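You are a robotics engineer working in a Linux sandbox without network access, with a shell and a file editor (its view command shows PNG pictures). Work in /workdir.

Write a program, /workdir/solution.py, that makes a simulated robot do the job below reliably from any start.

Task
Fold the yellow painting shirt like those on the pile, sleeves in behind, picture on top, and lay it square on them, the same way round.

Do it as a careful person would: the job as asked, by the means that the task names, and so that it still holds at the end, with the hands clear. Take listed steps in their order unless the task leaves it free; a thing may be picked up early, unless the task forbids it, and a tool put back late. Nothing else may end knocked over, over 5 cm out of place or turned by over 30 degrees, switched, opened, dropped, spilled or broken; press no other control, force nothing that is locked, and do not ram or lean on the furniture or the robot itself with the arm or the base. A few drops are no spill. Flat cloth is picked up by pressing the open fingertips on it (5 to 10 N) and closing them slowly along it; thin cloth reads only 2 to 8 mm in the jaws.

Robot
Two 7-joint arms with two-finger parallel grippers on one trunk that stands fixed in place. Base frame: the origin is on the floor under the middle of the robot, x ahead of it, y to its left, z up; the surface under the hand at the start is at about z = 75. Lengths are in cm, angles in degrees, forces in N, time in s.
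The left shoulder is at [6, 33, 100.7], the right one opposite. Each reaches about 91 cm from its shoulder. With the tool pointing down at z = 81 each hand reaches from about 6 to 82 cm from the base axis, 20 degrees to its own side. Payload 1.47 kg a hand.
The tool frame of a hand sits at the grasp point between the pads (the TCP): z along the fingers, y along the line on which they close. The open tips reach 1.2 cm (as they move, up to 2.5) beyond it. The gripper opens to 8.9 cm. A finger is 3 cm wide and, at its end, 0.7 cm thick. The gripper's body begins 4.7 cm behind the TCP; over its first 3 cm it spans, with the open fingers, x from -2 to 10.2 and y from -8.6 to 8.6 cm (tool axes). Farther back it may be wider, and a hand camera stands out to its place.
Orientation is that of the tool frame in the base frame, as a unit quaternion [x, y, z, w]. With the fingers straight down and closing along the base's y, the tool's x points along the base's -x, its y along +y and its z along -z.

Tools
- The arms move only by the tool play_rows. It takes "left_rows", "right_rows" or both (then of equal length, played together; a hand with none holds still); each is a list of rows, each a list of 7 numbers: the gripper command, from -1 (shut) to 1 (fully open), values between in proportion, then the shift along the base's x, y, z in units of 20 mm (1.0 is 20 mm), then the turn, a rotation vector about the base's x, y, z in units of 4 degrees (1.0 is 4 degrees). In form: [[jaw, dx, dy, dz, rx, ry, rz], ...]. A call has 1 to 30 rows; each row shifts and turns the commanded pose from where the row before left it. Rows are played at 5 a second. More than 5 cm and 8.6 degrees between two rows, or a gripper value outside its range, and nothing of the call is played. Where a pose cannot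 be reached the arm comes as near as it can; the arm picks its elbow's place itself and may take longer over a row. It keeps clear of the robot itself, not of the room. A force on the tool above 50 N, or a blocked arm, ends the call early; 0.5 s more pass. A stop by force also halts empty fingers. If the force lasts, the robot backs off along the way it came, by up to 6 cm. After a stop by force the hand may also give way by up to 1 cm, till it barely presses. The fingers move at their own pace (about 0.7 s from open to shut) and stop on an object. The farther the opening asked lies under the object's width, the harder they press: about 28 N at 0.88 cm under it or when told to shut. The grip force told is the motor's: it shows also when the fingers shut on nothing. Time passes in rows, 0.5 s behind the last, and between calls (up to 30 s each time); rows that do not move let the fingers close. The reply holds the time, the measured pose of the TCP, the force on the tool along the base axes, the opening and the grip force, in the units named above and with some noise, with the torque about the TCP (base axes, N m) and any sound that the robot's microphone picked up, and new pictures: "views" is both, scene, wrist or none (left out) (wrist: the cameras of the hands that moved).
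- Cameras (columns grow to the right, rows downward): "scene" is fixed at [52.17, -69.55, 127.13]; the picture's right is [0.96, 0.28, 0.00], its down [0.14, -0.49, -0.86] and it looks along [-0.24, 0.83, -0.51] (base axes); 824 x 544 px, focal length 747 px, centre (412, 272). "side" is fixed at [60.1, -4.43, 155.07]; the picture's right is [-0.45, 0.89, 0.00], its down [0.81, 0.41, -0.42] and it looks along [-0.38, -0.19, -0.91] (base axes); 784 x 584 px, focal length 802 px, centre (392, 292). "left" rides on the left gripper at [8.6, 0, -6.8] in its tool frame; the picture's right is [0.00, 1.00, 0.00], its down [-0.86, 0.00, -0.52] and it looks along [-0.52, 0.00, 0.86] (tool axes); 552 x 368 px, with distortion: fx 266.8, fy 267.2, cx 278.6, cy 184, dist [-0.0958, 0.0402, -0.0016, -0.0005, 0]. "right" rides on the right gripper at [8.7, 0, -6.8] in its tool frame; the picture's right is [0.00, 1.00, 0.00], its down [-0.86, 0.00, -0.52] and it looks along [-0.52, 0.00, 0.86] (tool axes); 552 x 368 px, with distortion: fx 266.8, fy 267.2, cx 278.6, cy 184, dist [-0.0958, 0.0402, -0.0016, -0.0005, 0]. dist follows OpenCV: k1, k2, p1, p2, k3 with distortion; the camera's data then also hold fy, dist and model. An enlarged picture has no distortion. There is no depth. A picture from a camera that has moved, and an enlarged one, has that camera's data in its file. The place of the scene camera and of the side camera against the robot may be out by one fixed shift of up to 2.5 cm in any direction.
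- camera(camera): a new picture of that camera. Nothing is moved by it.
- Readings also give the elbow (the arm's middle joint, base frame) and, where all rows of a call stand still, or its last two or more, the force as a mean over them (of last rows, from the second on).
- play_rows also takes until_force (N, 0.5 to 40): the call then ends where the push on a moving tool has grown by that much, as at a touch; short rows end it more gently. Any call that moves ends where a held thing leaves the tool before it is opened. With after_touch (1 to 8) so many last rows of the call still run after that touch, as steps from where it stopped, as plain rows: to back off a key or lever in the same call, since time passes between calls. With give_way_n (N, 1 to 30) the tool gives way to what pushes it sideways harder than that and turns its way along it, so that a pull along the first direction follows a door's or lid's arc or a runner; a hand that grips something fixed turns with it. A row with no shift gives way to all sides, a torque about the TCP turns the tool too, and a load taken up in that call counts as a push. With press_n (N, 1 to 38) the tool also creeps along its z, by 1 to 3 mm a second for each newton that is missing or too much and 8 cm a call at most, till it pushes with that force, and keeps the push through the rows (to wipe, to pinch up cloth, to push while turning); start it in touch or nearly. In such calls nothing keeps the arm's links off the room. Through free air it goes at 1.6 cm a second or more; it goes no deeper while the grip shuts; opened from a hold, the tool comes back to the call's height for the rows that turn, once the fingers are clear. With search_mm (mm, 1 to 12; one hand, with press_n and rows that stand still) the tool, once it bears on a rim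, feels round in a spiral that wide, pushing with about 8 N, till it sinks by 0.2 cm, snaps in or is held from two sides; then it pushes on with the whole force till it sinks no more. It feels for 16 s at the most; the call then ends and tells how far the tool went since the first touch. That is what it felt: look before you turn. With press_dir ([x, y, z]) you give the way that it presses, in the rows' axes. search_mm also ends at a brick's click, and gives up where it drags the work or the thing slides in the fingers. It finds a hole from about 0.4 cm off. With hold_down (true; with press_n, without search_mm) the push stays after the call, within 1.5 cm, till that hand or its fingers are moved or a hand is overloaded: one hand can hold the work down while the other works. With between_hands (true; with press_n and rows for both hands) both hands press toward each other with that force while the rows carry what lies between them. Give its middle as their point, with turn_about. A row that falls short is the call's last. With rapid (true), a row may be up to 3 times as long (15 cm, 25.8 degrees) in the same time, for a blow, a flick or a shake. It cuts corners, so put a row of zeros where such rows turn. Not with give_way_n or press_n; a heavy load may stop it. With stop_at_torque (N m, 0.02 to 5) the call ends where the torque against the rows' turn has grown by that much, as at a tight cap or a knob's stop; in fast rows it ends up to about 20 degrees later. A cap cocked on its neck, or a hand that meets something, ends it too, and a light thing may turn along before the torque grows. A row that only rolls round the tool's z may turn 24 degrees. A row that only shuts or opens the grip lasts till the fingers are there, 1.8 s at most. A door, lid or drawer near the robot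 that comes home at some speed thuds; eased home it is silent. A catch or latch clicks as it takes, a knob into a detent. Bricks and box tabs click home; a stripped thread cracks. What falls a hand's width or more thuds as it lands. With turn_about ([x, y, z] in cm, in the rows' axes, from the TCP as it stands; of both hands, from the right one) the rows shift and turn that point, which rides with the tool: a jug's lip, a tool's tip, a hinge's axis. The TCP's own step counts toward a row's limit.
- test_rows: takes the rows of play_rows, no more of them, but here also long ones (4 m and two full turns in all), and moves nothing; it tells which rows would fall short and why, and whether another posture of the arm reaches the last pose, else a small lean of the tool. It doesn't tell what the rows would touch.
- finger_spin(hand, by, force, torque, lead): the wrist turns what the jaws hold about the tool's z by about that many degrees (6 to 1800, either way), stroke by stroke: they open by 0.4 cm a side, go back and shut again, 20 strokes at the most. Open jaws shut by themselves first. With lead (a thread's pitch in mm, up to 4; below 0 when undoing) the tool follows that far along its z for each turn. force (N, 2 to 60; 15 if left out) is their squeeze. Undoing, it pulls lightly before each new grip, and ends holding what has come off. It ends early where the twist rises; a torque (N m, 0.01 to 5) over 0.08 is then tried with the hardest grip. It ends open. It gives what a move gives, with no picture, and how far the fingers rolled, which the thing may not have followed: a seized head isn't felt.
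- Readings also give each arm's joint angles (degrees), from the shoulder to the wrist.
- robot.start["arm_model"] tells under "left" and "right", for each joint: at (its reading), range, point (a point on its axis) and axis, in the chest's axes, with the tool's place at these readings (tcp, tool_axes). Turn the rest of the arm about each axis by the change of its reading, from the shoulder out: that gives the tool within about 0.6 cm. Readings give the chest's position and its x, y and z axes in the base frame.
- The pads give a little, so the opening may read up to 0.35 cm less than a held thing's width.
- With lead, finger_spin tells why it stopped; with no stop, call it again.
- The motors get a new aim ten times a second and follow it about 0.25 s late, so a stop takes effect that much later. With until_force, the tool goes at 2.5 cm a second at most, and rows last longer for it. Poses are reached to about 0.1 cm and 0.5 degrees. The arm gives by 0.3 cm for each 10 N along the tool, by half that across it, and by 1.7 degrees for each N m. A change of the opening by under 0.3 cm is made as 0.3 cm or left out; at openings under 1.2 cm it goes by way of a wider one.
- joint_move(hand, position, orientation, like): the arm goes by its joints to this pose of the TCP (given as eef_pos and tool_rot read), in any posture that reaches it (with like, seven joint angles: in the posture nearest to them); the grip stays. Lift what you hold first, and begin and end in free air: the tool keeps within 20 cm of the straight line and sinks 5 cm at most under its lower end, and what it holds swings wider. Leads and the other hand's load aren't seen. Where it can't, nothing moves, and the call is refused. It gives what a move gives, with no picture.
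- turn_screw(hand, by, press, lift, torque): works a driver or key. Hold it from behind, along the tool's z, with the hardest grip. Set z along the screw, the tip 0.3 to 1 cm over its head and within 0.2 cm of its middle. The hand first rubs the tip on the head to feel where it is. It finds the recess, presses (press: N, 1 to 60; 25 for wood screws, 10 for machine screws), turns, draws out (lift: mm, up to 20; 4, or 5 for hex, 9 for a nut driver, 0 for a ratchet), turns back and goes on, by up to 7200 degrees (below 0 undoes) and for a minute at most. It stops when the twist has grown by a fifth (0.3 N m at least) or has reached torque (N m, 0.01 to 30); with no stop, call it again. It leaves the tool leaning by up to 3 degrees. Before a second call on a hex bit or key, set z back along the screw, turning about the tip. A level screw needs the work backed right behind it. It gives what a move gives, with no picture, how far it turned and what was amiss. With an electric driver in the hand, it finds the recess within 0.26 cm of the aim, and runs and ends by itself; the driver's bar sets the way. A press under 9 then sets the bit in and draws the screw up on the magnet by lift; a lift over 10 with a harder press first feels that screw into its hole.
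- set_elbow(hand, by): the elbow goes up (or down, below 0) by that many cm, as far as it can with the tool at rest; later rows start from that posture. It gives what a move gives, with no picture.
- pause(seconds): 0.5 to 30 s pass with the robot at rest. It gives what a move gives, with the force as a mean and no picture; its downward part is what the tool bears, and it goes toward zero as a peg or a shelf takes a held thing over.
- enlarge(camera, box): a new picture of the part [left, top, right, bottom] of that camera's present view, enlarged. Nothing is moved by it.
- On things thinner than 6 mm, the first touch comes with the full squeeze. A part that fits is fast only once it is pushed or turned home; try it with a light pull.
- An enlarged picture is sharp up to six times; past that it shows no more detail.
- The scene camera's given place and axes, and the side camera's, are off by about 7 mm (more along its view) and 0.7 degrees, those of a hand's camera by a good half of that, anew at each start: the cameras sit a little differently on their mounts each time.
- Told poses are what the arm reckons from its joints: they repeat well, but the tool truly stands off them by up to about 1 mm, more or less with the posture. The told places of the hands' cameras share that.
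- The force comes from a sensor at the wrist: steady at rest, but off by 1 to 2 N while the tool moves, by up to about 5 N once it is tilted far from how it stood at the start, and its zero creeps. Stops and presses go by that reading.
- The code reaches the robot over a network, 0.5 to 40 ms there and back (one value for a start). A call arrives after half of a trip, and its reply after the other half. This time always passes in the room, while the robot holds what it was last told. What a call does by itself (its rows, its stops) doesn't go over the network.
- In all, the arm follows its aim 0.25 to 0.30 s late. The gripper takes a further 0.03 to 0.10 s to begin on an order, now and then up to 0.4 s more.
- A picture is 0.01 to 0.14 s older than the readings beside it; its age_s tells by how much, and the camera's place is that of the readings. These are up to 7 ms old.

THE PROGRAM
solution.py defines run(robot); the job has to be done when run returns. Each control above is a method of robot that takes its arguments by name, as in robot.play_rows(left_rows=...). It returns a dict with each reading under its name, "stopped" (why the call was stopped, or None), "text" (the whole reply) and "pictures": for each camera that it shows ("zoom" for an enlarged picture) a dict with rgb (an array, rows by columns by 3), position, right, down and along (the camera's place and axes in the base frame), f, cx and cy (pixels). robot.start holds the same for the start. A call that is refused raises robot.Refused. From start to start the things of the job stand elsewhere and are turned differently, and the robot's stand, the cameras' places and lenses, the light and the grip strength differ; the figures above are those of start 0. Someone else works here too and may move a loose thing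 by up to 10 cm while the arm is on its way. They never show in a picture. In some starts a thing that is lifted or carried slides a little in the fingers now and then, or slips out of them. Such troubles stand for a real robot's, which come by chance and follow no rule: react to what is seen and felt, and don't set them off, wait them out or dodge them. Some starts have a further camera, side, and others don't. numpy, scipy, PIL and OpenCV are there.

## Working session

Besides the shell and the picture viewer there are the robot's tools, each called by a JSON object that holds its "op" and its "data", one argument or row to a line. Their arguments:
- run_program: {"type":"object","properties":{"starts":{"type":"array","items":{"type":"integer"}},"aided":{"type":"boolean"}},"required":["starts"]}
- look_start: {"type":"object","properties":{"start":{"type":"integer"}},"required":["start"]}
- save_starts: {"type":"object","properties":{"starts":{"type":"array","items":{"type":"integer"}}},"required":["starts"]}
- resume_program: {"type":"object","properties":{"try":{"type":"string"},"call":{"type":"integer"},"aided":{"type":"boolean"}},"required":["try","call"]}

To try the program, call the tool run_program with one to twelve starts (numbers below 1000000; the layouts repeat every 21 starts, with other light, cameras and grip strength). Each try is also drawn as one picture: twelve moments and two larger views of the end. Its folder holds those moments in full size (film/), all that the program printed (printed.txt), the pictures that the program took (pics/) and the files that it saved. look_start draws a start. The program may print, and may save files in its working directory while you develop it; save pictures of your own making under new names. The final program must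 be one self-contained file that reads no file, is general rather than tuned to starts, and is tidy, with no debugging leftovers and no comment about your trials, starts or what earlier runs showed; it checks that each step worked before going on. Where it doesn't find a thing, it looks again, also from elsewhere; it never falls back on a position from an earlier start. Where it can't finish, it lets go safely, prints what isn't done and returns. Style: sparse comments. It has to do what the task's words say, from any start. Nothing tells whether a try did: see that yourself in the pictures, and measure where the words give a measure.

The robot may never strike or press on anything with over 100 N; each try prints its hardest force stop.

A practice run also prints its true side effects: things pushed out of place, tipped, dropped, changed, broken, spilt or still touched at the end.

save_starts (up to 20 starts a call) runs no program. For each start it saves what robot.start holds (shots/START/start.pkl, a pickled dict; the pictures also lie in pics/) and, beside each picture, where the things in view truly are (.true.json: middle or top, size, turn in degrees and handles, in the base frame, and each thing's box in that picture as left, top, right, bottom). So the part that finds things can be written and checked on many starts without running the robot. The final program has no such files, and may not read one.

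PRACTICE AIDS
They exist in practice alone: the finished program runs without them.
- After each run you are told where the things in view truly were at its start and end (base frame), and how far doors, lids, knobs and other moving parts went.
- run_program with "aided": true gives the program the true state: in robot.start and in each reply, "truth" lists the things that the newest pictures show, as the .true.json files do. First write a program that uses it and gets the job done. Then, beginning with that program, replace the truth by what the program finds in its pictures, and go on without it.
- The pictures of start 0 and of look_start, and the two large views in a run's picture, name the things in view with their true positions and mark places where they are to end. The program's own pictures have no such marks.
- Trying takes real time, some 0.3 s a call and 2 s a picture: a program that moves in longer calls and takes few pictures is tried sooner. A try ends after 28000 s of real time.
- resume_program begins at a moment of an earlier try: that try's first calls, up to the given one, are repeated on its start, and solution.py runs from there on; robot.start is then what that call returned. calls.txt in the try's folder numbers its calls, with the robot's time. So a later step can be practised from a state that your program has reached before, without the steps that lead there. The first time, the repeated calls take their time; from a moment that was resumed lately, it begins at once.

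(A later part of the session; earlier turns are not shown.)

```bash
cd /workdir; sed -n 1,620p solution.py
```

```text
"""Spreads the crumpled shirt face down, folds it and lays it on the pile. Lengths in cm, angles in degrees."""
import itertools

import cv2
import numpy as np
from scipy.spatial.transform import Rotation

HANDS = ("left", "right")
SIDE = {"left": 1, "right": -1}
OTHER = {"left": "right", "right": "left"}
SHOULDER = {h: np.array([6.0, 33.0 * SIDE[h], 100.7]) for h in HANDS}
WRIST_SPAN = (22.5, 62.5)
FULL_OPEN = 8.9
TIP = 2.45

# In tool axes, from the shut fingertips.
CAMERA_AT = np.array([8.65, 0.0, -9.25])
CAMERA_TILT = 31.1
HAND_CORNERS = np.array([[-2, 7, -7], [-2, -7, -7], [4, 7, -7], [4, -7, -7], [11, 2, -8], [11, -2, -8], [-6, 0, -11]])
HAND_BALLS = np.array([[0, 0, -2.5, 3], [0, 4.5, -7.5, 3], [0, -4.5, -7.5, 3], [8.7, 0, -10, 3], [-4, 0, -13.5, 3],
                       [0, 0, -12.5, 5.5], [0, 0, -20.5, 5.5], [0, 0, -28.5, 6.5]])

TABLE = 75.0
HEM = 31.6
LENGTH = 43.5
CUFF = 9.8
LOAD = 2.5
BITE = 3.0
CELL = 0.2
GLARE = 195
ALLOWED = (0.75, 0.8, 0.8, 0.85, 0.9, 0.95, 1.0, 1.0)


class Trouble(Exception):
    """A step did not work out."""


# ---------------------------------------------------------------- geometry

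def unit(v):
    v = np.asarray(v, float)
    return v / max(np.linalg.norm(v), 1e-9)


def heading(deg):
    return np.array([np.cos(np.radians(deg)), np.sin(np.radians(deg))])


def bearing(v):
    return float(np.degrees(np.arctan2(v[1], v[0])))


def wrap(deg, period=360):
    return (deg + period / 2) % period - period / 2


def dist(a, b):
    return float(np.linalg.norm(np.subtract(a, b)))


def signed_area(polygon):
    x, y = np.asarray(polygon).T
    return float(x @ np.roll(y, -1) - y @ np.roll(x, -1)) / 2


def centroid(polygon):
    m = cv2.moments(np.asarray(polygon, np.float32))
    return np.array([m["m10"], m["m01"]]) / m["m00"]


def depth_in(polygon, point):
    return cv2.pointPolygonTest(np.asarray(polygon, np.float32), (float(point[0]), float(point[1])), True)


def hull(points):
    return cv2.convexHull(np.asarray(points, np.float32))[:, 0].astype(float)


def overlap(a, b):
    return cv2.intersectConvexConvex(np.float32(a), np.float32(b))[0] > 0


class Frame:
    """A place on the table with a size: u points to the collar, v to the left of that."""

    def __init__(self, origin, turn, size=(0, 0)):
        self.origin, self.turn, self.size = np.asarray(origin, float), turn, np.asarray(size, float)
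        self.u, self.v = heading(turn), heading(turn + 90)

    def world(self, points):
        return self.origin + np.asarray(points, float) @ [self.u, self.v]

    def local(self, points):
        return (np.asarray(points, float) - self.origin) @ np.transpose([self.u, self.v])

    def corners(self, margin=0.0):
        return self.world(np.array([(1, 1), (-1, 1), (-1, -1), (1, -1)]) * (self.size / 2 + margin))

    def pushed(self, way, length, turn):
        chord = length * np.sinc(turn / 360) * heading(self.turn + way + turn / 2)
        return Frame(self.origin + chord, self.turn + turn, self.size)


# ---------------------------------------------------------------- arms
# A pose is [x, y, z, az, tx, ty, opening]: the place of the shut fingertips, the bearing of the hand's
# camera side, and the lean by which the fingertips swing away from straight down.

def orientation(az, tx=0.0, ty=0.0):
    return Rotation.from_rotvec([ty, -tx, 0], degrees=True) * Rotation.from_euler("ZX", [az, 180], degrees=True)


def finger_axis(lean):
    size = np.radians(np.linalg.norm(lean))
    return np.r_[unit(lean) * np.sin(size), -np.cos(size)]


def heel(lean):
    """Where the fingertips' middle is when their lower corner stands on the origin."""
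    tilt = np.linalg.norm(lean)
    return 1.5 * np.r_[unit(lean) * np.cos(np.radians(tilt)) * min(1, tilt / 40), np.sin(np.radians(tilt))]


def outward(hand, p):
    return bearing(np.asarray(p)[:2] - SHOULDER[hand][:2])


def radius(hand, p):
    return dist(np.asarray(p)[:2], SHOULDER[hand][:2])


def wrist_of(hand, p, lean):
    z = finger_axis(lean)
    arm = np.asarray(p) - SHOULDER[hand] - 27.15 * z
    return SHOULDER[hand] + arm - 7.6 * unit(arm - z * (arm @ z))


def strain(hand, p, lean):
    """By how much a pose puts the wrist too far from the shoulder, or (below 0) too near."""
    span = dist(wrist_of(hand, p, lean), SHOULDER[hand])
    return span - np.clip(span, *WRIST_SPAN)


def within_reach(hand, pose):
    """The pose, leant as far as the arm needs to get there, with the hand's body clear of the table."""
    pose = pose.copy()
    out = heading(outward(hand, pose))
    now = strain(hand, pose[:3], pose[4:6])
    while now and np.linalg.norm(pose[4:6]) < 75:
        lean = pose[4:6] + np.sign(now) * out
        then = strain(hand, pose[:3], lean)
        if abs(then) >= abs(now):
            break
        pose[4:6], now = lean, then
    pose[2] = max(pose[2], TABLE + 0.7 - orientation(*pose[3:6]).apply(HAND_CORNERS)[:, 2].min())
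    return pose


def arm_balls(hand, p, az, lean):
    """Centres and radii of balls that cover hand and forearm."""
    wrist = wrist_of(hand, p, lean)
    line = wrist - SHOULDER[hand]
    span = min(np.linalg.norm(line), 64.8)
    along = (span ** 2 + 29.8 ** 2 - 35.1 ** 2) / (2 * span)
    up = unit([0, 0, 1] - unit(line) * unit(line)[2])
    elbow = SHOULDER[hand] + unit(line) * along + up * np.sqrt(max(29.8 ** 2 - along ** 2, 0))
    forearm = [np.r_[wrist + (elbow - wrist) * t, 6.5] for t in np.linspace(0, 1, 5)]
    return np.vstack([np.c_[p + orientation(az, *lean).apply(HAND_BALLS[:, :3]), HAND_BALLS[:, 3]], forearm])


def gap(balls, others):
    apart = np.linalg.norm(balls[:, None, :3] - others[:, :3], axis=2)
    return float(np.min(apart - balls[:, 3:] - others[:, 3]))


def each(hands, **fields):
    return {h: dict(fields) for h in hands}


def parked(hand, wide):
    offset = np.array([22, 31] if wide else [32, 12]) * [1, SIDE[hand]]
    return dict(p=np.r_[SHOULDER[hand][:2] + offset, TABLE + 34], az=bearing(offset), lean=(0, 0))


def viewing_pose(hand, target, height):
    """Pose whose camera has the target in the part of its picture that the fingers leave free."""
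    az = outward(hand, target)
    for back in np.arange(0, 45, 2.0):
        eye = np.r_[target[:2] - back * heading(az), TABLE + height]
        lean = heading(az) * (CAMERA_TILT - 9.5 + np.degrees(np.arctan2(back, height)))
        p = eye - orientation(az, *lean).apply(CAMERA_AT)
        if strain(hand, p, lean) <= 0:
            break
    return dict(p=p, az=az, lean=lean, w=FULL_OPEN)


class Arms:
    FIELDS = {"p": slice(0, 3), "xy": slice(0, 2), "z": 2, "az": 3, "lean": slice(4, 6), "w": 6}

    def __init__(self, robot):
        self.robot = robot
        self.reply = robot.start
        self.pose = {}
        for h in HANDS:
            self._read_pose(h)
        self.eyes = self._usable_cameras()

    def _usable_cameras(self):
        """The hands whose pictures are not so bright that colours wash out; one at least."""
        glare = {h: np.median(self.picture(h)["rgb"][..., 1]) for h in HANDS}
        return [h for h in HANDS if glare[h] <= max(GLARE, min(glare.values()))]

    def _read_pose(self, hand):
        z = self.rotation(hand).as_matrix()[:, 2]
        lean = unit(z[:2]) * np.degrees(np.arccos(np.clip(-z[2], -1, 1)))
        upright = Rotation.from_rotvec([-lean[1], lean[0], 0], degrees=True) * self.rotation(hand)
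        wound = outward(hand, self.tip(hand)) + SIDE[hand] * self.reply[hand + "_joint angles"][6]
        az = wound + wrap(bearing(upright.as_matrix()[:, 0]) - wound)
        opening = 0.0 if self.reply[hand + "_gripper_force"] > 5 else self.reply[hand + "_gripper_width"]
        self.pose[hand] = np.r_[self.tip(hand), az, lean, opening]

    def rotation(self, hand):
        return Rotation.from_quat(self.reply[hand + "_tool_rot"])

    def tip(self, hand):
        return self.reply[hand + "_eef_pos"] + self.rotation(hand).apply([0, 0, TIP])

    def holds(self, hand):
        return self.pose[hand][6] < 0.1 and 0.08 < self.reply[hand + "_gripper_width"] < 2

    def _sample(self, ways, speed, spin):
        hands = [h for h in HANDS if any(h in way for way in ways)]
        now = {h: np.r_[self.tip(h), self.pose[h][3:]] for h in hands}
        track = {h: [] for h in hands}
        for way in ways:
            goal = {h: now[h].copy() for h in hands}
            for h in hands:
                for key, value in way.get(h, {}).items():
                    if key == "by":
                        goal[h][:3] += value
                    else:
                        goal[h][self.FIELDS[key]] = value
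            count = way.get("rows", 1)
            if "rows" not in way:
                for h in hands:
                    change = within_reach(h, goal[h]) - within_reach(h, now[h])
                    seconds = max(np.linalg.norm(change[:3]) / way.get("speed", speed), np.linalg.norm(change[3:6]) / spin)
                    count = max(count, int(np.ceil(5 * seconds)))
            for h in hands:
                track[h] += [within_reach(h, now[h] + (goal[h] - now[h]) * (i + 1) / count) for i in range(count)]
            now = goal
        return track

    def _rows(self, hand, poses, scale):
        p, turn = np.array(self.reply[hand + "_eef_pos"], float), self.rotation(hand)
        rows = []
        for pose in poses:
            shift = pose[:3] - TIP * finger_axis(pose[4:6]) - p
            shift *= min(1, scale * 4.95 / max(1e-6, np.linalg.norm(shift)))
            spin = (orientation(*pose[3:6]) * turn.inv()).as_rotvec(degrees=True)
            spin *= min(1, scale * 8.55 / max(1e-6, np.linalg.norm(spin)))
            jaw = np.clip(2 * pose[6] / FULL_OPEN - 1, -1, 1)
            rows.append([float(v) for v in (jaw, *shift / 2, *spin / 4)])
            p, turn = p + shift, Rotation.from_rotvec(spin, degrees=True) * turn
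        return rows

    def move(self, *ways, speed=23.0, **options):
        """Plays waypoints {hand: {field: value}}; tells whether all were played."""
        scale = 2 if options.get("rapid") else 1
        track = self._sample(ways, speed, 39 * scale)
        for first in range(0, len(next(iter(track.values()))), 30):
            part = {h: poses[first:first + 30] for h, poses in track.items()}
            rows = {h + "_rows": self._rows(h, poses, scale) for h, poses in part.items()}
            self.reply = self.robot.play_rows(**rows, **options)
            self.pose.update({h: poses[-1] for h, poses in part.items()})
            if self.reply["stopped"] or self._lag(part) > 5:
                for h in part:
                    self._read_pose(h)
                return False
        return True

    def _lag(self, hands):
        return max(dist(self.tip(h), self.pose[h][:3]) for h in hands)

    def _twist(self, hand):
        """How far the arm's posture has wound away from the plain elbow-up one."""
        joints = self.reply[hand + "_joint angles"]
        return max(abs(joints[0]) - 45, abs(joints[2]), abs(joints[4]) - 10)

    def _by_joints(self, hand, p, az, lean, **_):
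        """Goes to a pose, or above it if it is low, in the plain posture."""
        pose = within_reach(hand, np.r_[p[:2], max(p[2], TABLE + 16), az, lean])
        out = outward(hand, pose)
        like = [-SIDE[hand] * out, -10, 0, 100, 0, 80, SIDE[hand] * (az - out)]
        try:
            self.reply = self.robot.joint_move(
                hand=hand, position=(pose[:3] - TIP * finger_axis(pose[4:6])).tolist(),
                orientation=orientation(*pose[3:6]).as_quat().tolist(), like=[float(v) for v in like])
        except self.robot.Refused:
            return
        self._read_pose(hand)

    def park(self, hand):
        pose = parked(hand, wide=hand not in self.eyes)
        there = dist(self.tip(hand), pose["p"]) < 2 or self.move({hand: pose}, speed=35, rapid=True)
        if not there or self._twist(hand) > 45:
            self._by_joints(hand, **pose)

    def fly(self, poses):
        """Brings empty hands to poses through free air, with any other empty hand out of the way."""
        for h in HANDS:
            if not self.holds(h) and (h not in poses or self._twist(h) > 60):
                self.park(h)
        for again in range(3):
            arrived = self.move(poses, speed=35, rapid=True) and self._lag(poses) < 1.5
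            if arrived and (again or max(map(self._twist, poses)) < 80):
                return
            self.move(each(poses, by=[0, 0, 5]))
            for h in poses:
                self.park(h)
            for h in poses:
                self._by_joints(h, **poses[h])
        raise Trouble("an arm does not get to its place")

    def picture(self, hand, box=None):
        if box is None:
            return self.robot.camera(camera=hand)["pictures"][hand]
        return self.robot.enlarge(camera=hand, box=list(box))["pictures"]["zoom"]


def pinch_options(hand, grip, slack, wall, facing):
    """Poses in which the shut fingertips stand on a grip (spot, way inward), with their cost."""
    spot, inward = grip
    out = outward(hand, spot)
    options = []
    for turn in range(-180, 180, 15):
        az = out + wrap(bearing(inward) + 90 + turn - out)
        if abs(wrap(turn, 180)) > slack or abs(az - out) > 135:
            continue
        for size in (0, -8, 8, -15, 15, -21, 22, 29, 36, 43, 50):
            lean = heading(az) * size
            p = np.r_[spot, TABLE] + heel(lean)
            if strain(hand, p, lean) or strain(hand, p + [0, 0, 3], lean):
                continue
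            balls = arm_balls(hand, p, az, lean)
            if np.max(balls[:, 0] + balls[:, 3]) < wall:
                cost = 0.6 * abs(wrap(turn, 180)) + 0.7 * abs(size) + 0.15 * abs(az - (out if facing is None else facing))
                options.append((cost, {hand: dict(p=p, az=az, lean=lean)}, balls))
    return options


def plan_pinch(grips, slack, wall, facing=None):
    """Cost and poses for {hand: grip}, with the two arms clear of each other."""
    options = [pinch_options(h, grip, slack, wall, facing) for h, grip in grips.items()]
    for choice in sorted(itertools.product(*options), key=lambda choice: sum(option[0] for option in choice)):
        costs, poses, balls = zip(*choice)
        if len(choice) == 1 or gap(*balls) > 1:
            return sum(costs), {**poses[0], **poses[-1]}
    return np.inf, None


# ---------------------------------------------------------------- cameras

def project(pic, points):
    ray = np.asarray(points, float) - pic["position"]
    depth = np.maximum(ray @ pic["along"], 1e-3)
    x, y = np.clip(ray @ pic["right"] / depth, -1.6, 1.6), np.clip(ray @ pic["down"] / depth, -1.6, 1.6)
    if "dist" in pic:
        k1, k2, p1, p2, k3 = pic["dist"]
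        r = x * x + y * y
        x, y = x * k + 2 * p1 * x * y + p2 * (r + 2 * x * x), y * k + p1 * (r + 2 * y * y) + 2 * p2 * x * y
    return np.stack([pic["cx"] + pic["f"] * x, pic["cy"] + pic.get("fy", pic["f"]) * y], -1)


def colour_ratios(rgb):
    red, green, blue = np.log(np.moveaxis(cv2.GaussianBlur(rgb.astype(np.float32), (0, 0), 0.8), -1, 0) + 4)
    clipped = (red > np.log(254)) & (green < np.log(239))
    return red - green + 0.06 * clipped, green - blue, green


def disc(cm):
    size = 2 * int(round(cm / CELL)) + 1
    return cv2.getStructuringElement(cv2.MORPH_ELLIPSE, (size, size))


class View:
    """A picture redrawn as a map of a level plane; rows run along x, columns along y."""

    def __init__(self, pic, centre, height, half=50.0):
        self.pic, self.height = pic, height
        self.eye = np.asarray(pic["position"], float)
        self.origin = np.asarray(centre, float)[:2] - half
        steps = np.arange(int(2 * half / CELL)) * CELL
        x, y = np.meshgrid(steps + self.origin[0], steps + self.origin[1], indexing="ij")
        self.xy = np.stack([x, y], -1)
        uv = project(pic, np.dstack([x, y, np.full_like(x, height)])).astype(np.float32)
        red, yellow, light = colour_ratios(pic["rgb"])
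        lit = light > np.percentile(light, 60) - 0.85
        top = lit & (red < np.percentile(red[lit], 15))
        layers = np.dstack([red - np.median(red[top]), yellow - np.median(yellow[top]), lit, light]).astype(np.float32)
        red, yellow, lit, self.light = np.moveaxis(cv2.remap(layers, uv[..., 0], uv[..., 1], cv2.INTER_LINEAR), -1, 0)
        self.cloth = (red + 0.4 * yellow > 0.33) & ((lit > 0.9) | (yellow > 0.4))
        self.seen = (lit > 0.9) | self.cloth
        self.pink = self.cloth & (red > 0.36) & (yellow < 0.2)
        self.table = self.seen & (red - 0.4 * yellow < 0.1) & ~self.cloth

    def cells(self, points):
        return (np.asarray(points) - self.origin)[..., ::-1] / CELL

    def fill(self, polygon):
        mask = np.zeros(self.cloth.shape, np.uint8)
        cv2.fillPoly(mask, [np.round(self.cells(polygon) * 16).astype(np.int32)], 1, shift=4)
        return mask

    def sample(self, layer, points):
        at = self.cells(points).astype(np.float32)
        return cv2.remap(layer, at[..., 0], at[..., 1], cv2.INTER_LINEAR, borderMode=cv2.BORDER_REPLICATE)

    def scale(self, height):
        """How much larger things at another height show in this map."""
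        return (self.eye[2] - self.height) / (self.eye[2] - height)

    def hidden_by(self, polygon, top):
        seen_at = [self.eye[:2] + (polygon - self.eye[:2]) * self.scale(z) for z in (TABLE, top)]
        return self.fill(hull(np.vstack(seen_at))) > 0

    def outlines(self, mask, least=60.0, neck=0.4):
        """Anticlockwise outlines of a mask's patches, largest first."""
        mask = cv2.morphologyEx(mask.astype(np.uint8), cv2.MORPH_OPEN, disc(neck))
        found = cv2.findContours(mask, cv2.RETR_EXTERNAL, cv2.CHAIN_APPROX_NONE)[0]
        found = [c[:, 0, ::-1] * CELL + self.origin for c in found if cv2.contourArea(c) * CELL ** 2 > least]
        return sorted((c if signed_area(c) > 0 else c[::-1] for c in found), key=signed_area, reverse=True)

    def whole(self, outline, table):
        rim = cv2.dilate(self.fill(outline), disc(1.2)) > cv2.dilate(self.fill(outline), disc(0.6))
        return np.count_nonzero(rim & ~self.seen & cv2.erode(self.fill(table), disc(1.0))) * CELL ** 2 < 1.5

    def print_on(self, outline):
        """The points of the shirt's pink picture that show inside an outline."""
        pink = cv2.morphologyEx(self.pink.astype(np.uint8), cv2.MORPH_OPEN, disc(0.4))
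        return self.xy[(pink & self.fill(outline)) > 0]

    def seams(self, folded, margin=0):
        """The fine lines where the front of a folded shirt's collar belongs."""
        grid = np.mgrid[4 - margin:9 + margin:CELL, -5.6 - margin:5.6 + margin:CELL]
        light = self.sample(self.light, folded.world(np.moveaxis(grid, 0, -1)))
        return np.clip(cv2.GaussianBlur(light, (0, 0), 1.2) - cv2.GaussianBlur(light, (0, 0), 4), -0.06, 0.06)

    def block(self, outline, turn, foot):
        """The frame of a folded garment whose top lies in this map's plane and whose sides go down to foot."""
        axes = Frame(self.eye[:2], turn)
        low, high = axes.local(outline).min(0), axes.local(outline).max(0)
        low, high = np.where(low > 0, low / self.scale(foot), low), np.where(high < 0, high / self.scale(foot), high)
        return Frame(axes.world((low + high) / 2), turn, high - low + CELL)


# ---------------------------------------------------------------- shapes

def side_at(points, u, side, spread=1.5):
    """How far an outline, given in the shirt's frame, reaches to one side at a place along it."""
    return np.max(side * points[abs(points[:, 0] - u) < spread, 1], initial=-99)


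def end_at(points, v, end, spread=1.5):
    return end * side_at(points[:, ::-1], v, end, spread)


def fit_shape(view, outline, rim, body, turn=None):
    """Misfits and frames, best first, in which the rim points lie on the outline and the body points inside it."""
    inside = view.fill(outline)
    depth = CELL * (cv2.distanceTransform(inside, cv2.DIST_L2, 5) - cv2.distanceTransform(1 - inside, cv2.DIST_L2, 5))
    model = np.array(rim + body) @ [1, 1j]

    def misfit(poses):
        at = (poses[:, :2] @ [1, 1j])[:, None] + np.exp(1j * np.radians(poses[:, 2:])) * model
        on, within = np.split(view.sample(depth, np.stack([at.real, at.imag], -1)), [len(rim)], axis=1)
        askew = 0 if turn is None else abs(wrap(poses[:, 2] - turn)) > 35
        return np.sqrt(np.minimum(on ** 2, 25).mean(1)) + 0.5 * np.clip(-within, 0, 5).mean(1) + 5 * askew

    span = int(0.3 * np.ptp(model.imag) / CELL)
    chords = np.roll(outline, -span, 0) - np.roll(outline, span, 0)
    seeds = np.c_[outline, np.degrees(np.arctan2(chords[:, 1], chords[:, 0])) + 90][::span // 4]
    steps = np.array(list(itertools.product(range(-2, 3), repeat=3))) * [1, 1, 60 / span ** 0.75]
    fits = []
    for pose in seeds[np.argsort(misfit(seeds))[:14]]:
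        for size in (1.0, 0.5, 0.25, 0.1):
            pose = pose + size * steps[np.argmin(misfit(pose + size * steps))]
        fits.append((misfit(pose[None])[0], Frame(pose[:2], pose[2])))
    return sorted(fits, key=lambda fit: fit[0])


def find_hem(view, outline, expected):
    """The frame on the hem's middle, if the hem lies open; a rough fit will do where it was expected."""
    rim = [(0, v) for v in np.linspace(-14.5, 14.5, 11)] + list(itertools.product(np.linspace(1.5, 17, 6), (HEM / 2, -HEM / 2)))
    body = list(itertools.product(np.linspace(6, 24, 4), np.linspace(-12, 12, 4)))
    for turn, limit in ((None, 0.5), (expected, 0.5 if expected is None else 1.2)):
        error, hem = fit_shape(view, outline, rim, body, turn)[0]
        if error < limit:
            return hem
    return None


def find_cuffs(view, outline):
    """The upper corners of sleeve ends that lie open, best first."""
    fits = []
    for s in (1, -1):
        rim = [(0, v) for v in np.linspace(-4.2, 4.2, 5)] + [(u, s * (CUFF / 2 + 0.08 * u)) for u in range(1, 12, 2)]
        rim += [(u, -s * (CUFF / 2 + 0.15 * u)) for u in (1, 2, 3)]
        body = list(itertools.product((3, 7, 11, 15), (-3, 0, 3)))
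        fits += [(error, cuff.world([0, s * CUFF / 2])) for error, cuff in fit_shape(view, outline, rim, body)]
    return [corner for error, corner in sorted(fits, key=lambda fit: fit[0]) if error < 0.47]


def find_neck(shirt, outline):
    """The point midway between the collar's two corners."""
    points = shirt.local(outline)
    middle = points[points[:, 0] > points[:, 0].max() - 1.5, 1]
    points = points[abs(points[:, 1] - np.clip((middle.min() + middle.max()) / 2, -2, 2)) < 9]
    return shirt.world(np.mean([points[np.argmax(points[:, 0] + 0.25 * s * points[:, 1])] for s in (1, -1)], 0))


def side_grip(hem, outline, side, inset=2.0):
    """Grip across a side edge, next to the hem's corner."""
    points = hem.local(outline)
    u = points[np.argmax(side * points[:, 1] - points[:, 0] - 99 * (points[:, 0] > 7)), 0] + inset
    return hem.world([u, side * (side_at(points, u, side) - BITE)]), -side * hem.v


def end_grip(shirt, outline, v, end):
    """Grip across the hem's edge (end -1) or the shoulders' edge (end 1)."""
    return shirt.world([end_at(shirt.local(outline), v, end) - end * BITE, v]), -end * shirt.u


def tip_grip(outline, tip):
    inward = unit(outline[np.linalg.norm(outline - tip, axis=1) < 7].mean(0) - tip + 0.01 * (centroid(outline) - tip))
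    return tip + BITE * inward, inward


def lies_flat(hem, outline):
    points = hem.local(outline)
    sides = np.array([[side_at(points, u, s, 0.5) for u in range(4, 21, 4)] for s in (1, -1)])
    sleeves = np.array([side_at(points, 32, s, 7) for s in (1, -1)])
    tops = np.array([[end_at(points, s * v, 1) for v in (5, 11)] for s in (1, -1)])
    corners = min(depth_in(outline, hem.world([0, s * HEM / 2])) for s in (1, -1))
    return (corners > -1.6 and np.all(abs(sides - HEM / 2) < 1.3) and np.all(sleeves > HEM / 2 + 2.5)
            and np.all(abs(tops - [LENGTH, LENGTH - 2.5]) < 2.2) and np.all(abs(tops[0] - tops[1]) < 1.8))


def jut(folded, outline):
    """How far anything stands out from the straight run of a folded shirt's sides and fold."""
    points, (length, width) = folded.local(outline), folded.size / 2 - 2
    along, across = np.linspace(-length, length, 18), np.linspace(-width, width, 14)
    edges = [(along, [side_at(points, u, s, 0.6) for u in along]) for s in (1, -1)]
    edges.append((across, [-end_at(points, v, -1, 0.6) for v in across]))
    return max(np.max(reach - np.polyval(np.polyfit(at, reach, 1), at)) for at, reach in edges)


# ---------------------------------------------------------------- the job

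def pair(centre, facing, width, z):
    """Poses of two hands that hold a line of cloth between them."""
    lean = 18 * abs(np.sin(np.radians(facing)))
    return {h: dict(p=np.r_[centre + SIDE[h] * width / 2 * heading(facing + 90), z], az=facing, lean=(0, -SIDE[h] * lean))
            for h in HANDS}


def pusher(hand, pile, way, back=0.0):
    """Pose with both open fingertips against the lowest shirt's side, the hand leaning clear of what lies above."""
    ahead = heading(pile.turn + way)
    p = np.r_[pile.origin - ahead * (pile.size[1] / 2 + 1.0 + back), TABLE - 1.0]
    out = outward(hand, p)
    lean = min(range(31), key=lambda size: 10 * abs(strain(hand, p, size * ahead)) + abs(size - 14))
    p[2] += 0.03 * lean + 0.18 * abs(strain(hand, p, lean * ahead))
    return dict(p=p, az=out + wrap(bearing(-ahead) - out), lean=lean * ahead, w=FULL_OPEN)


def apart(a, b):
    """How far one frame is from another, its turn counted in."""
    return dist(a.origin, b.origin) + 0.12 * abs(wrap(a.turn - b.turn))


def laying_strain(place):
    """How far beyond easy reach and easy turn the hands get in laying a folded shirt on a place."""
    radii = np.array([[radius(h, place.world([u, 7 * SIDE[h]])) for u in (11, -8)] for h in HANDS])
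    turn = max(abs(wrap(place.turn)) - 38, 0)
    return np.maximum(radii - 77, 0).max(1).sum() + np.maximum(30 - radii, 0).sum() + 0.3 * turn


class Job:
    def __init__(self, robot):
        self.arms = Arms(robot)
        self.table = self.near = self.wall = self.left = self.collar = None
        self.pile = self.home = self.pile_top = self.picture = self.neckline = None
        self.where = self.ends = self.expected = None
        self.aim = np.zeros(2)

    # ------------------------------------------------------------ seeing

    def overview(self, x=56, height=68):
        eyes, views = self.arms.eyes, []
        for y in (28.0,) if len(eyes) == 2 else (28.0, -40.0):
            self.arms.fly({h: viewing_pose(h, np.array([x, y * SIDE[h]]), height) for h in eyes})
            views += [View(self.arms.picture(h), (55, 0), TABLE, 90) for h in eyes]
        return views

    def patches(self, views, least_print=0.0):
        """The middles of the cloth patches on the table, the likeliest pile first."""
        found = [(view.whole(c, self.table), len(view.print_on(c)) * CELL ** 2, centroid(c))
                 for view in views for c in view.outlines(view.cloth, neck=3)]
        found.sort(key=lambda patch: patch[:2], reverse=True)
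        return [spot for _, area, spot in found if area >= least_print and depth_in(self.table, spot) > 0]

    def survey(self):
        """Finds the table's top, the pile and, roughly, the shirt."""
        for x, height in ((56, 68), (46, 74), (66, 74)):
            views = self.overview(x, height)
            tops = [c for view in views for c in view.outlines(view.table, neck=1.5)[:1]]
            if not tops:
                continue
            self.table = hull(np.vstack(tops))
```

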